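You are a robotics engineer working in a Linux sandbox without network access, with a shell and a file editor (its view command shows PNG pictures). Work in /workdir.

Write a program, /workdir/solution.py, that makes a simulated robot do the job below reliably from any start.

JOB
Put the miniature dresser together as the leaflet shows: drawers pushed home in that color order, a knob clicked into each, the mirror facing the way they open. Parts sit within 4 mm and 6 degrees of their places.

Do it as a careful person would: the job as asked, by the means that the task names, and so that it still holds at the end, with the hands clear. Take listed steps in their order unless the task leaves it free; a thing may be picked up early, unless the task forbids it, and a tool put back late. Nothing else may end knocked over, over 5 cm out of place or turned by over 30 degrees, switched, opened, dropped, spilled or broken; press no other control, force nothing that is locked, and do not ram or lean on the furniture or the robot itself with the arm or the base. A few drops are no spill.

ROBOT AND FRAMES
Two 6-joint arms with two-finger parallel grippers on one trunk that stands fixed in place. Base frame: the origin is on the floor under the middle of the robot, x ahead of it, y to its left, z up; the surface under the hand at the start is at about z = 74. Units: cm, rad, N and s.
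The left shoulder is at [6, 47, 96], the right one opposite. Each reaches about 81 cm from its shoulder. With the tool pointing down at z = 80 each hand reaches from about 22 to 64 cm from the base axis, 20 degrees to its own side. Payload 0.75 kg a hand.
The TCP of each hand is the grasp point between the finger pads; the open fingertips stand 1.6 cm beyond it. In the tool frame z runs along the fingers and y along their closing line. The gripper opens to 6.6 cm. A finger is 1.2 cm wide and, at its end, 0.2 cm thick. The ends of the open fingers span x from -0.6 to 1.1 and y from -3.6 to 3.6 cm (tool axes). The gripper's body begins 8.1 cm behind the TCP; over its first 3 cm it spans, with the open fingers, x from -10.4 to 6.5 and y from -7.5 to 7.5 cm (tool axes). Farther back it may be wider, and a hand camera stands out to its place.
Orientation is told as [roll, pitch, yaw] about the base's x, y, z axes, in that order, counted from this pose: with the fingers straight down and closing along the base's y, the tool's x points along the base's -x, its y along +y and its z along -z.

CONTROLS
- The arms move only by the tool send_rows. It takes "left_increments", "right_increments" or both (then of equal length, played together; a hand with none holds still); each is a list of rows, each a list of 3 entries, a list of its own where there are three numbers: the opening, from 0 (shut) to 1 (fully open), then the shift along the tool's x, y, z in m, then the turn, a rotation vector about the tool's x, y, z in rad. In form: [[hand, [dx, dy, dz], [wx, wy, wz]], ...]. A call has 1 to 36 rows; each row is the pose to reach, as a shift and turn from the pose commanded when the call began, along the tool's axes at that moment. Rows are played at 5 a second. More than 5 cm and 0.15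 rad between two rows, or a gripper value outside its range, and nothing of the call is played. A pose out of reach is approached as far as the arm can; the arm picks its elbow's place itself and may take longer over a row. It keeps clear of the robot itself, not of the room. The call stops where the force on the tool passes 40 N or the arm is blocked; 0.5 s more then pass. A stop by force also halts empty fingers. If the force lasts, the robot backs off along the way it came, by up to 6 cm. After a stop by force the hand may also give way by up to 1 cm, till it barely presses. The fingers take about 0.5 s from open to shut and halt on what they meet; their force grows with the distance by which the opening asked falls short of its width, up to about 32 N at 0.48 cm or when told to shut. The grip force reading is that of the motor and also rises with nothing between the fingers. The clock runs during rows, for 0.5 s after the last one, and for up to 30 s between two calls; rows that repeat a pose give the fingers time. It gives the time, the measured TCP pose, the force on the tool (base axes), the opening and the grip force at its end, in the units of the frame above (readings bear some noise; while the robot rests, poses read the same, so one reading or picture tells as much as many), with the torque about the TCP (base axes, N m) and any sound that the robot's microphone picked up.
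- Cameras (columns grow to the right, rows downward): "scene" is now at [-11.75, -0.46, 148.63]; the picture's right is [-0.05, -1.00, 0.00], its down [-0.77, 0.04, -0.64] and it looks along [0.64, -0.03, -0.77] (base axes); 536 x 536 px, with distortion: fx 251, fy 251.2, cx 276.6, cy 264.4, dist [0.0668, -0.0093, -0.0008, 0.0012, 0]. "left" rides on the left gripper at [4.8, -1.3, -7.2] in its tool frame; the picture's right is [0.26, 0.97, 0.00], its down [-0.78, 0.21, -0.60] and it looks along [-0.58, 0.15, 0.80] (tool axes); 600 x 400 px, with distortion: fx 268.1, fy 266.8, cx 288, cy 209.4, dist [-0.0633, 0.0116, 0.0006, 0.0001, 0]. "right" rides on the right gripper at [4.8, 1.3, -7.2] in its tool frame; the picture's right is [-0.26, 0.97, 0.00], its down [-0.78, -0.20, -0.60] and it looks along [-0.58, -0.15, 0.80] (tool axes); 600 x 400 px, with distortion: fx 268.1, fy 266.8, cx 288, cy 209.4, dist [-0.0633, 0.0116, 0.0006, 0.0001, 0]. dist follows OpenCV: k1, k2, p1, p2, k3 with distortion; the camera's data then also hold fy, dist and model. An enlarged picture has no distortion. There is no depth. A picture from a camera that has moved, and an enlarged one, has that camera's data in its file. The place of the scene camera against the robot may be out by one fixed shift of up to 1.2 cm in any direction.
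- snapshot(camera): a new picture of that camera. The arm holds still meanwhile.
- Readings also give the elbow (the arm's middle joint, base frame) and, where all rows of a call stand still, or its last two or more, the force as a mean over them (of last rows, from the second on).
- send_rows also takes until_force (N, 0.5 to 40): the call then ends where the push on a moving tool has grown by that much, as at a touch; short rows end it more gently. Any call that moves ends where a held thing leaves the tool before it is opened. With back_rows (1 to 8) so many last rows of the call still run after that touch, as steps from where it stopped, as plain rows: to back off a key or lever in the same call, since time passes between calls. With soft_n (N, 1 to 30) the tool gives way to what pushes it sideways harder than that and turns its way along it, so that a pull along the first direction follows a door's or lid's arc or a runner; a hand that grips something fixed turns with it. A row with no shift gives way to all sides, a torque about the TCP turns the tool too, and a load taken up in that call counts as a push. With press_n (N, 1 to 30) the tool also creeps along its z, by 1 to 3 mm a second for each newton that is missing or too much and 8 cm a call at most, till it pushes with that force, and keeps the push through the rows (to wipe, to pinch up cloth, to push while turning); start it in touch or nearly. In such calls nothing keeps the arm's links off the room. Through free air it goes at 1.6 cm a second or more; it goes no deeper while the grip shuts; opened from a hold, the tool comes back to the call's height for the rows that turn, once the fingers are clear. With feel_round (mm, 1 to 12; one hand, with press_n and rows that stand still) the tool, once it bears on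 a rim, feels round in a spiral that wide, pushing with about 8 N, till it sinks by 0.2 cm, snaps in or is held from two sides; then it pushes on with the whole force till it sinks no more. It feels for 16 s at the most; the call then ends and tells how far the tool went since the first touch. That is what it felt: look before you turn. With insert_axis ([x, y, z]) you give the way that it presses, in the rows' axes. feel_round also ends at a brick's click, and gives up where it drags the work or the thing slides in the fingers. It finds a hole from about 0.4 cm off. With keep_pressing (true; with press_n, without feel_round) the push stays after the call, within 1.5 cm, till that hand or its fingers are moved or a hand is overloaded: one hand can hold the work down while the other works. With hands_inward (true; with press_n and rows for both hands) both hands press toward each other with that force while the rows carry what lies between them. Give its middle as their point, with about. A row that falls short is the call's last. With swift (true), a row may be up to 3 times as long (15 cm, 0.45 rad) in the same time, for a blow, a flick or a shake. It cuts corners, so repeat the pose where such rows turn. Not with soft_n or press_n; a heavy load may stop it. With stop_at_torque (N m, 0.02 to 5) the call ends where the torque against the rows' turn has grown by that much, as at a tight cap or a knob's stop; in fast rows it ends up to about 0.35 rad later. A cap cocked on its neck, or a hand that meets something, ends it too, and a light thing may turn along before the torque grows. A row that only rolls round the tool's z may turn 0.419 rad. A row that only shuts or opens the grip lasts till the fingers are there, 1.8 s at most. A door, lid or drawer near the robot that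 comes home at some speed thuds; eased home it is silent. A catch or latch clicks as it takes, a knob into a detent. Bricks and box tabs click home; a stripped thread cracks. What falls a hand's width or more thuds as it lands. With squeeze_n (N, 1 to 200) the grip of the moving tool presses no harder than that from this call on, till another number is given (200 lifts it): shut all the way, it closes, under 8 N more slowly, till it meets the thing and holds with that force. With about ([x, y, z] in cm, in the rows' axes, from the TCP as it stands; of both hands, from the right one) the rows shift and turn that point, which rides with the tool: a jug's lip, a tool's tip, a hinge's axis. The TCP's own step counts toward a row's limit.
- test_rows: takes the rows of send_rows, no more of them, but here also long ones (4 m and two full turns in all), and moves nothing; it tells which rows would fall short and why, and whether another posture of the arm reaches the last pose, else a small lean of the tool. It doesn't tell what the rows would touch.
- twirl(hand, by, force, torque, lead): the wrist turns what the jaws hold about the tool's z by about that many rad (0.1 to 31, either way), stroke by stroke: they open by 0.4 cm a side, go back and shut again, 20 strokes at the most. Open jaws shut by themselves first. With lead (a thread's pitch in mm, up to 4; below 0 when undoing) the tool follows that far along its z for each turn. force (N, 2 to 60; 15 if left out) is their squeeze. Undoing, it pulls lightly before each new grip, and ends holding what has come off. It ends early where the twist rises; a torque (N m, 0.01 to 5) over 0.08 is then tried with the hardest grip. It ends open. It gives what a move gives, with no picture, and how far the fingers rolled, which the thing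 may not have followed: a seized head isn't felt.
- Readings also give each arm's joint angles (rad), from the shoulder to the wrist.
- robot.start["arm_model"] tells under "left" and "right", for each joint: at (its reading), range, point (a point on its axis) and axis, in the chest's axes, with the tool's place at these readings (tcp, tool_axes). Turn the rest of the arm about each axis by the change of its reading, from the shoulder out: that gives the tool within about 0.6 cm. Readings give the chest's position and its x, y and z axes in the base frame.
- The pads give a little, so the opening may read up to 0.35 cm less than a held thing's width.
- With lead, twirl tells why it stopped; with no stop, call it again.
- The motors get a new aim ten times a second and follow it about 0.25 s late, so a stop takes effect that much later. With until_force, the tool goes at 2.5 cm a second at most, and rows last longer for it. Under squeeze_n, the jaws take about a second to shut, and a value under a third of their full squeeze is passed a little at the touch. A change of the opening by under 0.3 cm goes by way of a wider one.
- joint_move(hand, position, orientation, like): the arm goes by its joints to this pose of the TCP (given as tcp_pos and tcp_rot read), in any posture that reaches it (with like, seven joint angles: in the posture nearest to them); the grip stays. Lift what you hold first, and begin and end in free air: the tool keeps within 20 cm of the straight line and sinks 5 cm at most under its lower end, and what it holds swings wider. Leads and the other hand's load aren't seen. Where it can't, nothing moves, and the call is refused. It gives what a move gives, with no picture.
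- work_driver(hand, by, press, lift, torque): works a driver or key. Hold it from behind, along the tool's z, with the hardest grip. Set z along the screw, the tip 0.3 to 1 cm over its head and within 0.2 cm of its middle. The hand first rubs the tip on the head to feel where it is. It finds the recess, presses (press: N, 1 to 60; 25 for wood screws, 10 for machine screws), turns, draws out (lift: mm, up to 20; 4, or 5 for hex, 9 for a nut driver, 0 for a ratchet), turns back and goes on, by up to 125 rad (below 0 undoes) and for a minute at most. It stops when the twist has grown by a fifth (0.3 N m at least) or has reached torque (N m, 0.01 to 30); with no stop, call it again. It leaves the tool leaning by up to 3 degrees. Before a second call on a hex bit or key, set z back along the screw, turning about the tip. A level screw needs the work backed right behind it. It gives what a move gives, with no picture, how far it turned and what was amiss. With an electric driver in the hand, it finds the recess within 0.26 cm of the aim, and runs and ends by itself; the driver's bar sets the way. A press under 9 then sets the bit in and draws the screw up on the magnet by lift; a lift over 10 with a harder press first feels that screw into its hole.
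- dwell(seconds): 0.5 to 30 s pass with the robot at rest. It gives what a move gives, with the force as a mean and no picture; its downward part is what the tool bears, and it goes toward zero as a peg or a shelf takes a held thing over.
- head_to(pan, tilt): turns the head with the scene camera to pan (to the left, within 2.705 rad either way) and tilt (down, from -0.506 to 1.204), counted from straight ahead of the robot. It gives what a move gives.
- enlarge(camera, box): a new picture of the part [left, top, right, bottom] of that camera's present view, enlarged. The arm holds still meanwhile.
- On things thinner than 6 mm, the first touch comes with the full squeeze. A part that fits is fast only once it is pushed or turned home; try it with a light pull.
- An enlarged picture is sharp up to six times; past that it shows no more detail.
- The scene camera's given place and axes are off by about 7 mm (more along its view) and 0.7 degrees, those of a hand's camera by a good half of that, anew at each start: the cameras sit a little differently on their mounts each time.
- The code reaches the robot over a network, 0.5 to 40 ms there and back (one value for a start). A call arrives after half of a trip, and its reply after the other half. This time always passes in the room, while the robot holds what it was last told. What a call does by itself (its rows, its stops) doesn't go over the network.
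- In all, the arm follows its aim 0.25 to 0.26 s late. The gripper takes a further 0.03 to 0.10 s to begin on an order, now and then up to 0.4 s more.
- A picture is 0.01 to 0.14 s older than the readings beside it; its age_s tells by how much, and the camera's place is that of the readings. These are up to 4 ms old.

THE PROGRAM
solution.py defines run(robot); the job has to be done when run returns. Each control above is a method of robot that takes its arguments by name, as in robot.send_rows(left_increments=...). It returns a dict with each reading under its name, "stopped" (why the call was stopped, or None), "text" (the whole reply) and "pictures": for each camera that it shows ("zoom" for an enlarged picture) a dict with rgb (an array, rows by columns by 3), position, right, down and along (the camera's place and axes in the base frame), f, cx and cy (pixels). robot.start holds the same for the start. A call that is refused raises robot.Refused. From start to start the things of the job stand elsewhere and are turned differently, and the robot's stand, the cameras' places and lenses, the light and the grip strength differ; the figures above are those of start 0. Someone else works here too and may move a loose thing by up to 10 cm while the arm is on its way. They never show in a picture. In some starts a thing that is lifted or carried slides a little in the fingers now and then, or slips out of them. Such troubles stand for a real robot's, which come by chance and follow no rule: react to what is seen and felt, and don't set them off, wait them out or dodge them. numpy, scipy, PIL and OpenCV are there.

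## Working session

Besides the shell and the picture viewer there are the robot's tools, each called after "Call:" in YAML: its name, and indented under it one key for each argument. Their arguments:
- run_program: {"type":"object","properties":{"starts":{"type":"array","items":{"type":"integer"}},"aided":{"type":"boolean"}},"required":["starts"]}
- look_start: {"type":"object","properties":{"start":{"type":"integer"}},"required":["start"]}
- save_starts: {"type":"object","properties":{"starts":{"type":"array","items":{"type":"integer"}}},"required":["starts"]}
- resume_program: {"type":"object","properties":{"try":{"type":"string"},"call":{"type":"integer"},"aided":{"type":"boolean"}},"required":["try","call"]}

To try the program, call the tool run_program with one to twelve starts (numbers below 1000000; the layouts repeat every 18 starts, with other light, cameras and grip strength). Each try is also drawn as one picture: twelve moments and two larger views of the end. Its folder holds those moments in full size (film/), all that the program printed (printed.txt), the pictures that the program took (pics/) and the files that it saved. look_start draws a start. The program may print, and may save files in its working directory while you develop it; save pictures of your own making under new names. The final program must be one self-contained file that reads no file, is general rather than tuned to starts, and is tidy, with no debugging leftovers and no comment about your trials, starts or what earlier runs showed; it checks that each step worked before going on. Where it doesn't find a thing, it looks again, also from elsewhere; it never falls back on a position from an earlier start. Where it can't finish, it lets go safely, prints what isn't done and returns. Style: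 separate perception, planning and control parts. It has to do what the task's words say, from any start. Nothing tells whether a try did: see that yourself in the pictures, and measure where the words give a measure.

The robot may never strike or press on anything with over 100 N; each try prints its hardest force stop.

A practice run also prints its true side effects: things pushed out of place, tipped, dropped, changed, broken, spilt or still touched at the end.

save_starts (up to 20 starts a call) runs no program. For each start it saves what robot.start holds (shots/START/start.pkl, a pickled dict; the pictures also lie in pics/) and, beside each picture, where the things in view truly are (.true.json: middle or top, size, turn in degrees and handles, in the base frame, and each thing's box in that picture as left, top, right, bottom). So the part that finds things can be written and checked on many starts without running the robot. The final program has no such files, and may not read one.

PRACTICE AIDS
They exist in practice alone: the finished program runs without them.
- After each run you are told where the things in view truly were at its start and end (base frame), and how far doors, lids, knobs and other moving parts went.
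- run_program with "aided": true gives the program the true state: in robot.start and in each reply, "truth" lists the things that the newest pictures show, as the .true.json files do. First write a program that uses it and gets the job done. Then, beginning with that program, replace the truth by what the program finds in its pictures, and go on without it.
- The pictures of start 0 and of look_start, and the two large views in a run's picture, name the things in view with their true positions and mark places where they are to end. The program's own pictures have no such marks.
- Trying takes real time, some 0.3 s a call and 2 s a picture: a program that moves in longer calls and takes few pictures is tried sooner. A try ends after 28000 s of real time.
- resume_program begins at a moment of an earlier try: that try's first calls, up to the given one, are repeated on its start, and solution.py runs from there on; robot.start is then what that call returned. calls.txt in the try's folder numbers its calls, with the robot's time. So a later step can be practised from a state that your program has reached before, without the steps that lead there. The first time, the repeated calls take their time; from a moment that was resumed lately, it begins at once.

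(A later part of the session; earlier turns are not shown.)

```bash
cd /workdir && ls && wc -l src/* && pgrep -af fuzz; cat /tmp/f1.txt | tail -30
```

```text
dev
pics
runs
shots
solution.py
src
src_planA
src_v7
src_v8
src_v9
start0
v
   191 src/a_geometry.py
   194 src/b_shapes.py
   443 src/c_vision.py
   349 src/d_finding.py
   519 src/e_planning.py
   343 src/f_control.py
   412 src/g_skills.py
   136 src/h_job.py
  2587 total
2 OK  site (24.0, 2.0) crL teR knR caR* caL shR shR shR caL toR* toR crL grL teR* teR blL <moved> blL knR knR knR knR miR 57s  
3 BAD site (24.0, 3.0) teL knR caL shR shR shR caL toR* toR crL grL teL* teL blL knR knR knR 52s ["fit the cream drawer's knob: no way to move the knob"] 
4 OK  site (24.0, 2.0) crL grL knR caL* caL shR shR shR caL toR* toR crL grL teL* <moved> teL* teR blL knR knR knR knR !strain(straight) miR 67s  
5 BAD site (24.0, 7.0) knL knR caL* caL shR shR shR caL toR crL grL teL* teL <moved> teL blL knR knR knL 70s ["fit the cream drawer's knob: no way to move the knob"] 
6 OK  site (24.0, 10.0) teL blL caL shR shR shR caL toR* toR crL grL teL* teL blR knL knR knR knR miL 54s  
7 OK  site (28.0, 5.0) grL caL* caL shR shR shR caL toR* toR crL grL teL* teL blL knR knR knR knR miR 33s  
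8 OK  site (24.0, 7.0) grR* grR knR !strain(straight) caL shR shR shR caL toR* toL crL grR teL* teL <moved> teL blL knL knR knR knR miL miR 72s ['fit the mirror: no free way for the left arm'] 
9 BAD site (28.0, 2.0) grL blL knR caL shR shR shR caL toR <moved> toR* toR crL grL teL* teL blL* blL knR knR knR 62s ["fit the cream drawer's knob: no way to move the knob"] 
10 BAD site (28.0, 2.0) teL knR caR shR shR shR caL toR crL grL teL* teL blL* blL knR <moved> knR knR knR 74s ["fit the cream drawer's knob: no way to move the knob"] 
11 BAD site (24.0, -8.0) crL blL caR <moved> caR shR shR shR caR toR crL grR teR blL* blL knR knR knR 56s ["fit the cream drawer's knob: no way to move the knob"] 
12 OK  site (24.0, 6.0) crL blL knL knL caL shR shR shR caL toR crL grL <moved> grL teL blL* blL knR knR knR knL miL miR 58s ['fit the mirror: no free way for the left arm'] 
13 OK  site (28.0, 2.0) teL knR knR caL* caL shR shR shR caL toR crL grL teL* teL blL* blL knR knR knR knR miR 53s  
14 OK  site (24.0, 7.0) blL knR knL <moved> knR knL(10s) caL shR shR shR caL toR* toR crL grL teL blL* blL knR knR knL knL miR 63s  
15 OK  site (28.0, 2.0) grL knR knR caL* caL shR shR shR knR caL toR crL grL teL* teL blL knR knR knR knR miR 82s  
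16 BAD site (28.0, -8.0) knR caR shR shR shR caR toR crL grL* grL 28s ['fit the teal drawer: no way to move the teal'] 
17 OK  site (28.0, 3.0) teL blL knR caL* caL shR shR shR knR caL toR crL grL teL* teL <moved> teL blL knR knR knR knR miR 77s  
18 BAD site (24.0, 2.0) caL* caL shR shR shR caL toR crL grL teL* teL blL* blL knR knR knR 56s ["fit the cream drawer's knob: no way to move the knob"] 
19 BAD site (29.0, 1.0) teL knR caR shR shR shR caR toR crL grL teL blL* <moved> blL* blL knR knR knR 61s ["fit the cream drawer's knob: no way to move the knob"] 
20 OK  site (24.0, 6.0) caL*(15s) knR caL*(25s) blL caL shR shR shR caL toR crL grL teL* teL blL* blL knR <moved> knR knR knR knR miL miR 285s ['lay the carcass down: no way to move the carcass', 'fit the mirror: no free way for the left arm'] 
21 BAD site (24.0, 7.0) knR knR caL shR shR shR caL toR crL grL teL blL* blL knR knR knR 63s ["fit the cream drawer's knob: no way to move the knob"] 
22 OK  site (24.0, 2.0) grL knR caL shR shR shR caR toR crL grL teL* teL blR blR blR <moved> blL* blL knR knR knR knR miR 54s ['fit the blue drawer: no free way for the right arm'] 
23 BAD site (28.0, 5.0) teL <moved> teL blL knR(8s) knR caL*(39s) 234s ['lay the carcass down: no way to move the carcass'] 
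24 BAD site (24.0, 2.0) knR knR caL* caL shR shR shR caL <moved> caL toR* toR crL grL* grL teL* teL blL knR knR knR 74s ["fit the cream drawer's knob: no way to move the knob"] 
25 OK  site (30.0, -10.0) teL knR caR* caR shR shR shR blR* blL caR <moved> caR toR crL grL teL* teL blL* blL knR knR knR knR miR 64s  
26 OK  site (24.0, -3.0) crL knR caR*(58s) caR*(30s) caR*(40s) caR*(33s) knR knL knL caR shR shR shR caR toR crL grL* <moved> grL teL* teL blL* blL knR knR knR knL miR 275s ['lay the carcass down: too many changes of grip on the carcass'] 
27 OK  site (28.0, 2.0) knR <moved> knR caL shR shR shR grL caL toR crL grL teL blL knR knR knR knR miR 59s  
28 BAD site (28.0, 2.0)  304s ['lay the carcass down: no way to move the carcass'] 
29 BAD site (24.0, -3.0) crL knR caR shR shR shR caR toR crL grL* grL teL* teL blL knR 74s ["fit the teal drawer's knob: no way to move the knob"] 
30 BAD site (24.0, 6.0) knR knR caL* <moved> knR caL* caL shR shR shR caL toR* toR crL grL* grR teL blL* blL knR knR knR 59s ["fit the cream drawer's knob: no way to move the knob"] 
31 OK  site (24.0, -3.0) knR knR caL shR shR shR caR toR* toR crL grL <moved> grL teL blL knR knR knR knR miR 36s  
```

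```bash
cd /workdir && cat src/a*.py src/b*.py
```

```text
import copy
import itertools
import math
from contextlib import suppress
from functools import partial

import cv2
import numpy as np
from scipy.spatial import ConvexHull
from scipy.spatial.transform import Rotation

# ======================================================================================
# Geometry (centimetres and radians; poses are 4 x 4 matrices in the base frame)
# ======================================================================================

X, Y, Z = np.eye(3)
TABLE = 74.0


def unit(v):
    v = np.asarray(v, float)
    return v / (np.linalg.norm(v, axis=-1, keepdims=True) + 1e-12)


def norm(v):
    return float(np.linalg.norm(v))


def skew(v):
    return np.array([[0, -v[2], v[1]], [v[2], 0, -v[0]], [-v[1], v[0], 0]], float)


def turn(vector):
    """Rotation matrix of a rotation vector."""
    angle = norm(vector)
    if angle < 1e-12:
        return np.eye(3)
    k = skew(np.asarray(vector) / angle)
    return np.eye(3) + math.sin(angle) * k + (1 - math.cos(angle)) * k @ k


def turn_vector(matrix):
    return cv2.Rodrigues(np.ascontiguousarray(matrix[:3, :3], float))[0].ravel()


def pose(rotation=None, position=(0, 0, 0)):
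    matrix = np.eye(4)
    if rotation is not None:
        matrix[:3, :3] = rotation
    matrix[:3, 3] = position
    return matrix


def shift(x=0.0, y=0.0, z=0.0):
    return pose(None, (x, y, z))


def spin(axis, angle):
    return pose(turn(np.asarray(axis) * angle))


def inverse(matrix):
    return pose(matrix[:3, :3].T, -matrix[:3, :3].T @ matrix[:3, 3])


def trued(matrix):
    """The pose with the rounding errors of its rotation taken out."""
    u, _, v = np.linalg.svd(matrix[:3, :3])
    return pose(u @ v, matrix[:3, 3])


def apply(matrix, points):
    return np.asarray(points) @ matrix[:3, :3].T + matrix[:3, 3]


def frame(z_axis, x_hint, position=(0, 0, 0)):
    """Pose with this z axis and an x axis as near to the hint as can be."""
    z_axis = unit(z_axis)
    x_axis = unit(np.asarray(x_hint, float) - z_axis * np.dot(x_hint, z_axis))
    return pose(np.c_[x_axis, np.cross(z_axis, x_axis), z_axis], position)


def moved(matrix, step):
    """The pose shifted by step[:3] and turned about its own origin by step[3:] (base axes)."""
    return pose(turn(step[3:]) @ matrix[:3, :3], matrix[:3, 3] + step[:3])


def difference(target, source):
    """The step for which moved(source, step) is the target."""
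    return np.r_[target[:3, 3] - source[:3, 3], turn_vector(target[:3, :3] @ source[:3, :3].T)]


def gap(a, b):
    """Distance and angle between two poses."""
    step = difference(a, b)
    return norm(step[:3]), norm(step[3:])


def apply_each(matrices, points):
    """The same points (n, 3) under each of many poses: (..., n, 3)."""
    return np.einsum("...ij,nj->...ni", matrices[..., :3, :3], points) + matrices[..., None, :3, 3]


def line(start, end, step=1.5, turn_step=0.1):
    """Poses along the straight way from start (left out) to end."""
    delta = difference(end, start)
    count = max(1, math.ceil(max(norm(delta[:3]) / step, norm(delta[3:]) / turn_step)))
    return [moved(start, delta * k / count) for k in range(1, count + 1)]


def heading(vector):
    return math.atan2(vector[1], vector[0])


def wrap(angle):
    return (angle + np.pi) % (2 * np.pi) - np.pi


# ======================================================================================
# Arm kinematics
# ======================================================================================

UPPER_ARM, ELBOW_OFFSET, FOREARM, HAND = math.hypot(6, 30), math.atan2(6, 30), 30.0, 20.0
FLANGE = np.array([[0, 0, 1], [0, 1, 0], [-1, 0, 0]], float)
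TOOL_DOWN = np.diag([-1.0, 1.0, -1.0])
JOINT_LOW = np.array([-2.9, -1.7, ELBOW_OFFSET + 0.2, -2.95, 0.2, -2.95])
JOINT_HIGH = np.array([2.9, 1.15, 2.95, 2.95, 2.1, 2.95])


def axis_turns(axis, angles):
    """Rotation matrices about a base axis (0, 1 or 2) for an array of angles."""
    cos, sin = np.cos(angles), np.sin(angles)
    i, j = (axis + 1) % 3, (axis + 2) % 3
    out = np.zeros(np.shape(angles) + (3, 3))
    out[..., axis, axis] = 1
    out[..., i, i], out[..., j, j], out[..., i, j], out[..., j, i] = cos, cos, -sin, sin
    return out


class Kinematics:
    """Closed-form kinematics of one arm. All methods take single postures or arrays of them."""

    def __init__(self, side, chest):
        self.side = side
        self.sign = 1.0 if side == "right" else -1.0
        self.shoulder = np.asarray(chest, float) + (6.0, -47.0 * self.sign, 0.0)

    def from_reading(self, angles):
        s = self.sign
        return np.asarray(angles, float)[[0, 1, 3, 4, 5, 6]] * (s, 1, 1, s, 1, s)

    def to_reading(self, q):
        s = self.sign
        return np.insert(q * (s, 1, 1, s, 1, s), 2, 0.0)

    def links(self, q):
        """Elbow point, wrist point, tool pose and the six joint axes."""
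        q = np.asarray(q, float)
        waist = axis_turns(2, q[..., 0])
        elbow = self.shoulder + waist @ axis_turns(1, q[..., 1]) @ (6.0, 0.0, 30.0)
        forearm = waist @ axis_turns(1, q[..., 1] + q[..., 2] - np.pi / 2)
        wrist = elbow + FOREARM * forearm[..., 0]
        rolled = forearm @ axis_turns(0, q[..., 3])
        hand = rolled @ axis_turns(1, q[..., 4]) @ axis_turns(0, q[..., 5])
        tool = np.zeros(q.shape[:-1] + (4, 4))
        tool[..., :3, :3], tool[..., :3, 3], tool[..., 3, 3] = hand @ FLANGE, wrist + HAND * hand[..., 0], 1
        axes = np.stack([waist[..., 2], waist[..., 1], waist[..., 1], forearm[..., 0], rolled[..., 1], hand[..., 0]], -2)
        return elbow, wrist, tool, axes

    def tool(self, q):
        return self.links(q)[2]

    def jacobian(self, q):
        elbow, wrist, tool, axes = self.links(q)
        pivots = np.array([self.shoulder, self.shoulder, elbow, wrist, wrist, wrist])
        return np.c_[np.cross(axes, tool[:3, 3] - pivots), axes].T

    def solve(self, tool):
        """Joint angles for tool poses (elbow up, wrist bent forward) and whether they are within reach."""
        tool = np.asarray(tool, float)
        wrist = tool[..., :3, 3] - HAND * tool[..., :3, 2] - self.shoulder
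        out, up = np.hypot(wrist[..., 0], wrist[..., 1]), wrist[..., 2]
        cos = (out ** 2 + up ** 2 - UPPER_ARM ** 2 - FOREARM ** 2) / (2 * UPPER_ARM * FOREARM)
        bend = np.arccos(np.clip(cos, -1, 1))
        lean = np.arctan2(out, up) - np.arctan2(FOREARM * np.sin(bend), UPPER_ARM + FOREARM * np.cos(bend))
        waist = np.arctan2(wrist[..., 1], wrist[..., 0])
        forearm = axis_turns(2, waist) @ axis_turns(1, lean + bend - np.pi / 2)
        m = np.swapaxes(forearm, -1, -2) @ tool[..., :3, :3] @ FLANGE.T
        q = np.stack([waist, lean - ELBOW_OFFSET, bend + ELBOW_OFFSET, np.arctan2(m[..., 1, 0], -m[..., 2, 0]),
                      np.arccos(np.clip(m[..., 0, 0], -1, 1)), np.arctan2(m[..., 0, 1], m[..., 0, 2])], -1)
        return q, ((q > JOINT_LOW) & (q < JOINT_HIGH)).all(-1)


# ======================================================================================
# Shapes of the parts
# ======================================================================================

UNKNOWN, BENCH, MAHOGANY, OAK, COPPER, CREAM, GREEN, TEAL, BLUE, ROBOT, HOLE, GLASS, STEEL = range(13)


class Piece:
    """A convex solid swept between two outlines, with its face planes and its edges."""

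    def __init__(self, lower, upper, material, round_sides=False, rims=(True, True)):
        lower, upper = np.asarray(lower, float), np.asarray(upper, float)
        self.material, self.points = material, np.vstack([lower, upper])
        self.centre = self.points.mean(0)
        self.radius = np.linalg.norm(self.points - self.centre, axis=1).max()
        after, above = np.roll(lower, -1, 0), np.roll(upper, -1, 0)
        cap = np.cross(lower - lower.mean(0), after - lower.mean(0)).sum(0)
        normals = unit(np.vstack([np.cross(above - lower, upper - after), cap, cap]))
        anchors = np.vstack([(lower + after + upper + above) / 4, lower.mean(0), upper.mean(0)])
        normals *= np.sign(((anchors - self.centre) * normals).sum(1))[:, None]
        self.normals, self.offsets = normals, (normals * anchors).sum(1)
        sides, count = normals[:-2], len(lower)
        before = np.roll(sides, 1, 0)
        smooth = (sides * before).sum(1) > (0.0 if round_sides else 0.85)
        edges = [(lower, upper, sides, before, smooth)]
        for ring, following, normal, sharp in ((lower, after, normals[-2], rims[0]), (upper, above, normals[-1], rims[1])):
            if sharp:
                edges.append((ring, following, sides, np.tile(normal, (count, 1)), np.zeros(count, bool)))
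        self.edges = [np.concatenate(column) for column in zip(*edges)]


def prism(outline, axis, low, high, material, **options):
    """An outline in the two other axes (in rising order), drawn out along an axis."""
    outline = np.asarray(outline, float)
    return Piece(np.insert(outline, axis, low, 1), np.insert(outline, axis, high, 1), material, **options)


def block(xs, ys, zs, material):
    return prism([(xs[0], ys[0]), (xs[1], ys[0]), (xs[1], ys[1]), (xs[0], ys[1])], 2, zs[0], zs[1], material)


def ellipse(a, b, centre=(0, 0), count=16):
    angles = (np.arange(count) + 0.5) * 2 * np.pi / count
    return np.c_[np.cos(angles) * a, np.sin(angles) * b] + centre


def rounded(half_x, half_y, radius, centre=(0, 0), steps=3):
    corners = [(1, 1), (-1, 1), (-1, -1), (1, -1)]
    return np.array([(sx * (half_x - radius) + radius * math.cos(a), sy * (half_y - radius) + radius * math.sin(a))
                     for k, (sx, sy) in enumerate(corners)
                     for a in (k + np.arange(steps + 1) / steps) * np.pi / 2]) + centre


def lathe(profile, material, centre=(0, 0), count=16):
    """A turned solid about a vertical axis; the profile lists (height, radius)."""
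    rings = [np.insert(ellipse(r, r, centre, count), 2, z, 1) for z, r in profile]
    return [Piece(rings[k], rings[k + 1], material, round_sides=True)
            for k in range(len(rings) - 1) if profile[k + 1][0] > profile[k][0]]


def mark(outline, axis, level, outward, material=HOLE):
    """A hole or an inlay, drawn as a film on a face."""
    return prism(outline, axis, level - 0.01 * outward, level + 0.004 * outward, material, round_sides=True, rims=(False, True))


def balance(points, up):
    """The direction, near the given one, that points up when these points have come to rest on a level."""
    planes, centre = ConvexHull(points).equations, (points.min(0) + points.max(0)) / 2
    for _ in range(2):
        up = -planes[(planes[:, :3] @ up / (planes[:, :3] @ centre + planes[:, 3])).argmax(), :3]
    return up


class Shape:
    """The pieces that a camera sees, and the boxes (low corner, high corner) that a hand must keep off.

    A stance is a way of resting on the bench: the shape's own direction that then points up, and the
    angle after which it looks the same again when it is turned on the spot. The usual stances come first.
    """

    def __init__(self, name, pieces, boxes=None, stances=(), usual=1, paints=None):
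        self.name, self.pieces, self.usual = name, pieces, usual
        self.paints = paints or (pieces[0].material,)
        self.points = np.vstack([piece.points for piece in pieces])
        self.low, self.high = self.points.min(0), self.points.max(0)
        self.centre, self.radius = (self.low + self.high) / 2, norm(self.high - self.low) / 2
        self.hull = self.points[ConvexHull(self.points).vertices]
        self.stances = [(balance(self.hull, np.asarray(up, float)), period) for up, period in stances]
        self.boxes = np.array([(self.low, self.high)] if boxes is None else boxes, float)
        self.edges = [np.concatenate(column) for column in zip(*(piece.edges for piece in pieces))]


# The carcass stands on its origin; x runs across it, y toward its back.
WALL_IN, WALL_OUT, FRONT, BACK, FLOOR, CROWN = 5.42, 6.3, -4.75, 4.27, 4.28, 22.58
GROOVES, GROOVE_WIDTH = (8.8, 13.5, 18.2), 0.62
BAYS = (6.27, 10.98, 15.68, 20.38)
DOWELS = [(x, y) for x in (-5.86, 5.86) for y in (-2.85, 2.85)]
DEPTH, DRAWER_PLAY, LEG_Y, OVERHANG = 8.9, 0.5, 4.16, 0.7
BOSS_Y, BOSS_TOP, PLATE = 1.15, 2.4, 0.79
PEG, TAB = 0.79, 1.2
COLOUR_ORDER = (("cream", CREAM), ("green", GREEN), ("teal", TEAL), ("blue", BLUE))


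def carcass_shape():
    pieces = [prism(rounded(6.68, 5.08, 0.3, steps=1), 2, 3.56, FLOOR, MAHOGANY),
              block((-WALL_OUT, WALL_OUT), (BACK, BACK + 0.5), (FLOOR, CROWN), OAK)]
    cuts = [FLOOR] + [z + way * GROOVE_WIDTH / 2 for z in GROOVES for way in (-1, 1)] + [CROWN]
    leg = [(0, 0.6), (0.37, 0.75), (0.79, 0.5), (2.16, 0.91), (2.88, 0.63), (3.56, 0.89)]
    for side in (-1, 1):
        pieces.append(block((side * 5.83, side * WALL_OUT), (FRONT, BACK), (FLOOR, CROWN), MAHOGANY))
        pieces += [block((side * WALL_IN, side * 5.83), (FRONT, BACK), cuts[k:k + 2], MAHOGANY) for k in (0, 2, 4, 6)]
        for y in (-LEG_Y, LEG_Y):
            pieces += lathe(leg, MAHOGANY, (side * 5.6, y), 10)
    for spot in DOWELS:
        pieces += lathe([(CROWN, 0.31), (CROWN + 0.4, 0.31), (CROWN + 0.77, 0.14)], OAK, spot, 10)
    return Shape("carcass", pieces, [((-6.7, -5.1, 0), (6.7, 5.1, FLOOR)), ((-WALL_OUT, BACK, FLOOR), (WALL_OUT, BACK + 0.5, CROWN)),
                                     ((-WALL_OUT, FRONT, FLOOR), (-WALL_IN, BACK, CROWN + 0.5)),
                                     ((WALL_IN, FRONT, FLOOR), (WALL_OUT, BACK, CROWN + 0.5))],
                 stances=[(up, 360) for up in (Z, -Y, X, -X, Y)], paints=(MAHOGANY, OAK))


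def drawer_shape(name, paint):
    """The origin is the middle of the front; the axes are those of the carcass."""
    pieces = [block((-5.3, 5.3), (0, 0.9), (-2, 2), paint), mark(ellipse(0.33, 0.33, count=12), 1, 0, -1),
              block((-5.2, 5.2), (0.9, 8.6), (-1.99, -1.59), OAK), block((-5, 5), (8.48, DEPTH), (-1.8, 1.69), paint)]
    pieces += [block((side * 5.2, side * 4.8), (0.9, 8.6), (-1.59, 1.7), paint) for side in (-1, 1)]
    boxes = [((-5.3, 0, -2), (5.3, 0.9, 2)), ((-5.2, 0, -2), (5.2, DEPTH, -1.6)), ((-5.2, 8.5, -2), (5.2, DEPTH, 1.7)),
             ((-5.2, 0, -2), (-4.8, DEPTH, 1.7)), ((4.8, 0, -2), (5.2, DEPTH, 1.7))]
    return Shape(name, pieces, boxes, stances=[(up, 360) for up in (-Y, Z, -Z, X, -X, Y)])


def top_shape():
    pieces = [prism(rounded(7, 5.45, 0.5), 2, 0, PLATE, MAHOGANY),
              prism(rounded(3.48, 1.15, 0.45, (0, BOSS_Y)), 2, PLATE, BOSS_TOP, MAHOGANY),
              mark(rounded(1.67, 0.32, 0.3, (0, BOSS_Y)), 2, BOSS_TOP, 1)]
    pieces += [mark(ellipse(0.34, 0.34, spot, 12), 2, level, way) for spot in DOWELS for level, way in ((PLATE, 1), (0, -1))]
    return Shape("top", pieces, [((-7, -5.45, 0), (7, 5.45, PLATE)), ((-3.5, BOSS_Y - 1.15, PLATE), (3.5, BOSS_Y + 1.15, BOSS_TOP))],
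                 stances=[(Z, 360), ((0, -0.3, -1), 360), (-Z, 360)])


def mirror_shape():
    """The origin is the end of the tab; the glass faces -y."""
    centre = (0, 4.63)
    return Shape("mirror", [prism(ellipse(2.9, 3.47, centre, 32), 1, -0.355, 0.355, COPPER),
                            mark(ellipse(2.29, 2.83, centre, 32), 1, -0.355, -1, GLASS),
                            block((-2, 2), (-0.355, 0.355), (TAB, 2.0), COPPER), block((-1.5, 1.5), (-0.2, 0.2), (0, TAB), COPPER)],
                 stances=[(-Y, 360), (Y, 360)], usual=2)


def knob_shape():
    """The origin is where the peg meets the flange."""
    return Shape("knob", lathe([(-PEG, 0.195), (0.1 - PEG, 0.297), (0, 0.297)], STEEL, count=12)
                 + lathe([(0, 0.65), (0.2, 0.65), (0.41, 0.4), (0.71, 0.4), (0.91, 0.856), (1.72, 0.856), (1.97, 0.61)], COPPER, count=20),
                 stances=[(Z, 0), (-Z, 0), ((1, 0, -0.1), 360)], usual=3, paints=(COPPER,))


# Where the parts belong: in the carcass's frame, and for a knob in its drawer's.
SHELF_SEATS = [shift(0, BACK - DEPTH / 2, z) for z in GROOVES]
DRAWER_SEATS = [shift(0, BACK - DEPTH, z) for z in reversed(BAYS)]
TOP_SEAT, MIRROR_SEAT, KNOB_SEAT = shift(z=CROWN), shift(0, BOSS_Y + 0.1, CROWN + BOSS_TOP - TAB), spin(X, np.pi / 2)

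HOLDER_HOLES, HOLDER_HEIGHT = [(x, y) for x in (-2.5, 2.5) for y in (-2.5, 2.5)], 1.2
RACK_SLOTS, RACK_HEIGHT = (-8.88, -2.88, 3.12, 9.12), 1.6
EDGE_BEFORE_RACK, SILL_BEHIND_RACK, SILL_HEIGHT = 20.5, 14.6, 11.0

CARCASS, TOP, MIRROR, KNOB = carcass_shape(), top_shape(), mirror_shape(), knob_shape()
DRAWERS = [drawer_shape(name, paint) for name, paint in COLOUR_ORDER]
SHELF = Shape("shelf", [prism(rounded(5.75, DEPTH / 2, 0.23, steps=1), 2, -0.25, 0.25, OAK)], stances=[(Z, 180)])
RACK = Shape("rack", [block((-10.47, 10.47), (-6.6, 6.6), (0, RACK_HEIGHT), OAK)], stances=[(Z, 360)])
HOLDER = Shape("holder", [block((-4.19, 4.19), (-4.19, 4.19), (0, HOLDER_HEIGHT), OAK)]
               + [mark(ellipse(0.34, 0.34, spot, 12), 2, HOLDER_HEIGHT, 1) for spot in HOLDER_HOLES], stances=[(Z, 90)])
# The bench has its origin on its front edge, the window sill on the bench under its lip. Leaflets lean on it, left of the rack.
WORKTOP = Shape("bench", [block((0, 54), (-90, 90), (-3, 0), BENCH)], [((-3, -120, -10), (70, 120, 0))])
SILL = Shape("sill", [block((0, 16), (-100, 22), (SILL_HEIGHT - 1.2, SILL_HEIGHT), UNKNOWN)],
             [((0, -120, SILL_HEIGHT - 1.2), (30, 120, SILL_HEIGHT)), ((2, -120, 0), (30, 120, SILL_HEIGHT))])
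LEAFLETS, LEAFLETS_ON_SILL = Shape("leaflets", [block((0, 15), (9.5, 120), (0, 30), UNKNOWN)]), shift(z=SILL_HEIGHT) @ spin(Y, 0.26)

# The hand, in the tool frame. A finger's sections are (z, lowest x, highest x, inner y, outer y).
FINGER_SECTIONS = np.array([(1.59, -0.18, 0.85, 0.0, 0.1), (-2.68, -1.65, 1.67, 0.4, 2.1), (-5.5, -2.65, 2.43, 0.68, 2.74), (-8.1, -2.2, 2.4, 0.7, 2.8)])
PINCH = np.array([0.33, 0.0, 1.6])


def finger_shape(side):
    rings = [[(a, side * i, z), (b, side * i, z), (b, side * o, z), (a, side * o, z)] for z, a, b, i, o in FINGER_SECTIONS]
    return Shape("finger", [Piece(rings[k], rings[k + 1], ROBOT) for k in range(len(rings) - 1)])


FINGERS = {side: finger_shape(side) for side in (-1, 1)}
PALM = Shape("palm", [prism([(-1.8, -7.7), (1.8, -7.7), (3.2, 0), (1.8, 7.7), (-1.8, 7.7), (-3.2, 0)], 2, -11.2, -8.1, ROBOT),
                      block((-3, 3), (-3, 3), (-21, -11.2), ROBOT), block((-10.6, -3), (-2.6, 2.6), (-16, -10), ROBOT)])
LENS = Shape("lens", [block((-1.3, 1.3), (-1.3, 3.0), (-2.4, -0.3), ROBOT)])
LIMB = Shape("limb", [block((-3.5, 3.5), (-3.5, 3.5), (-3, 33), ROBOT)])
```

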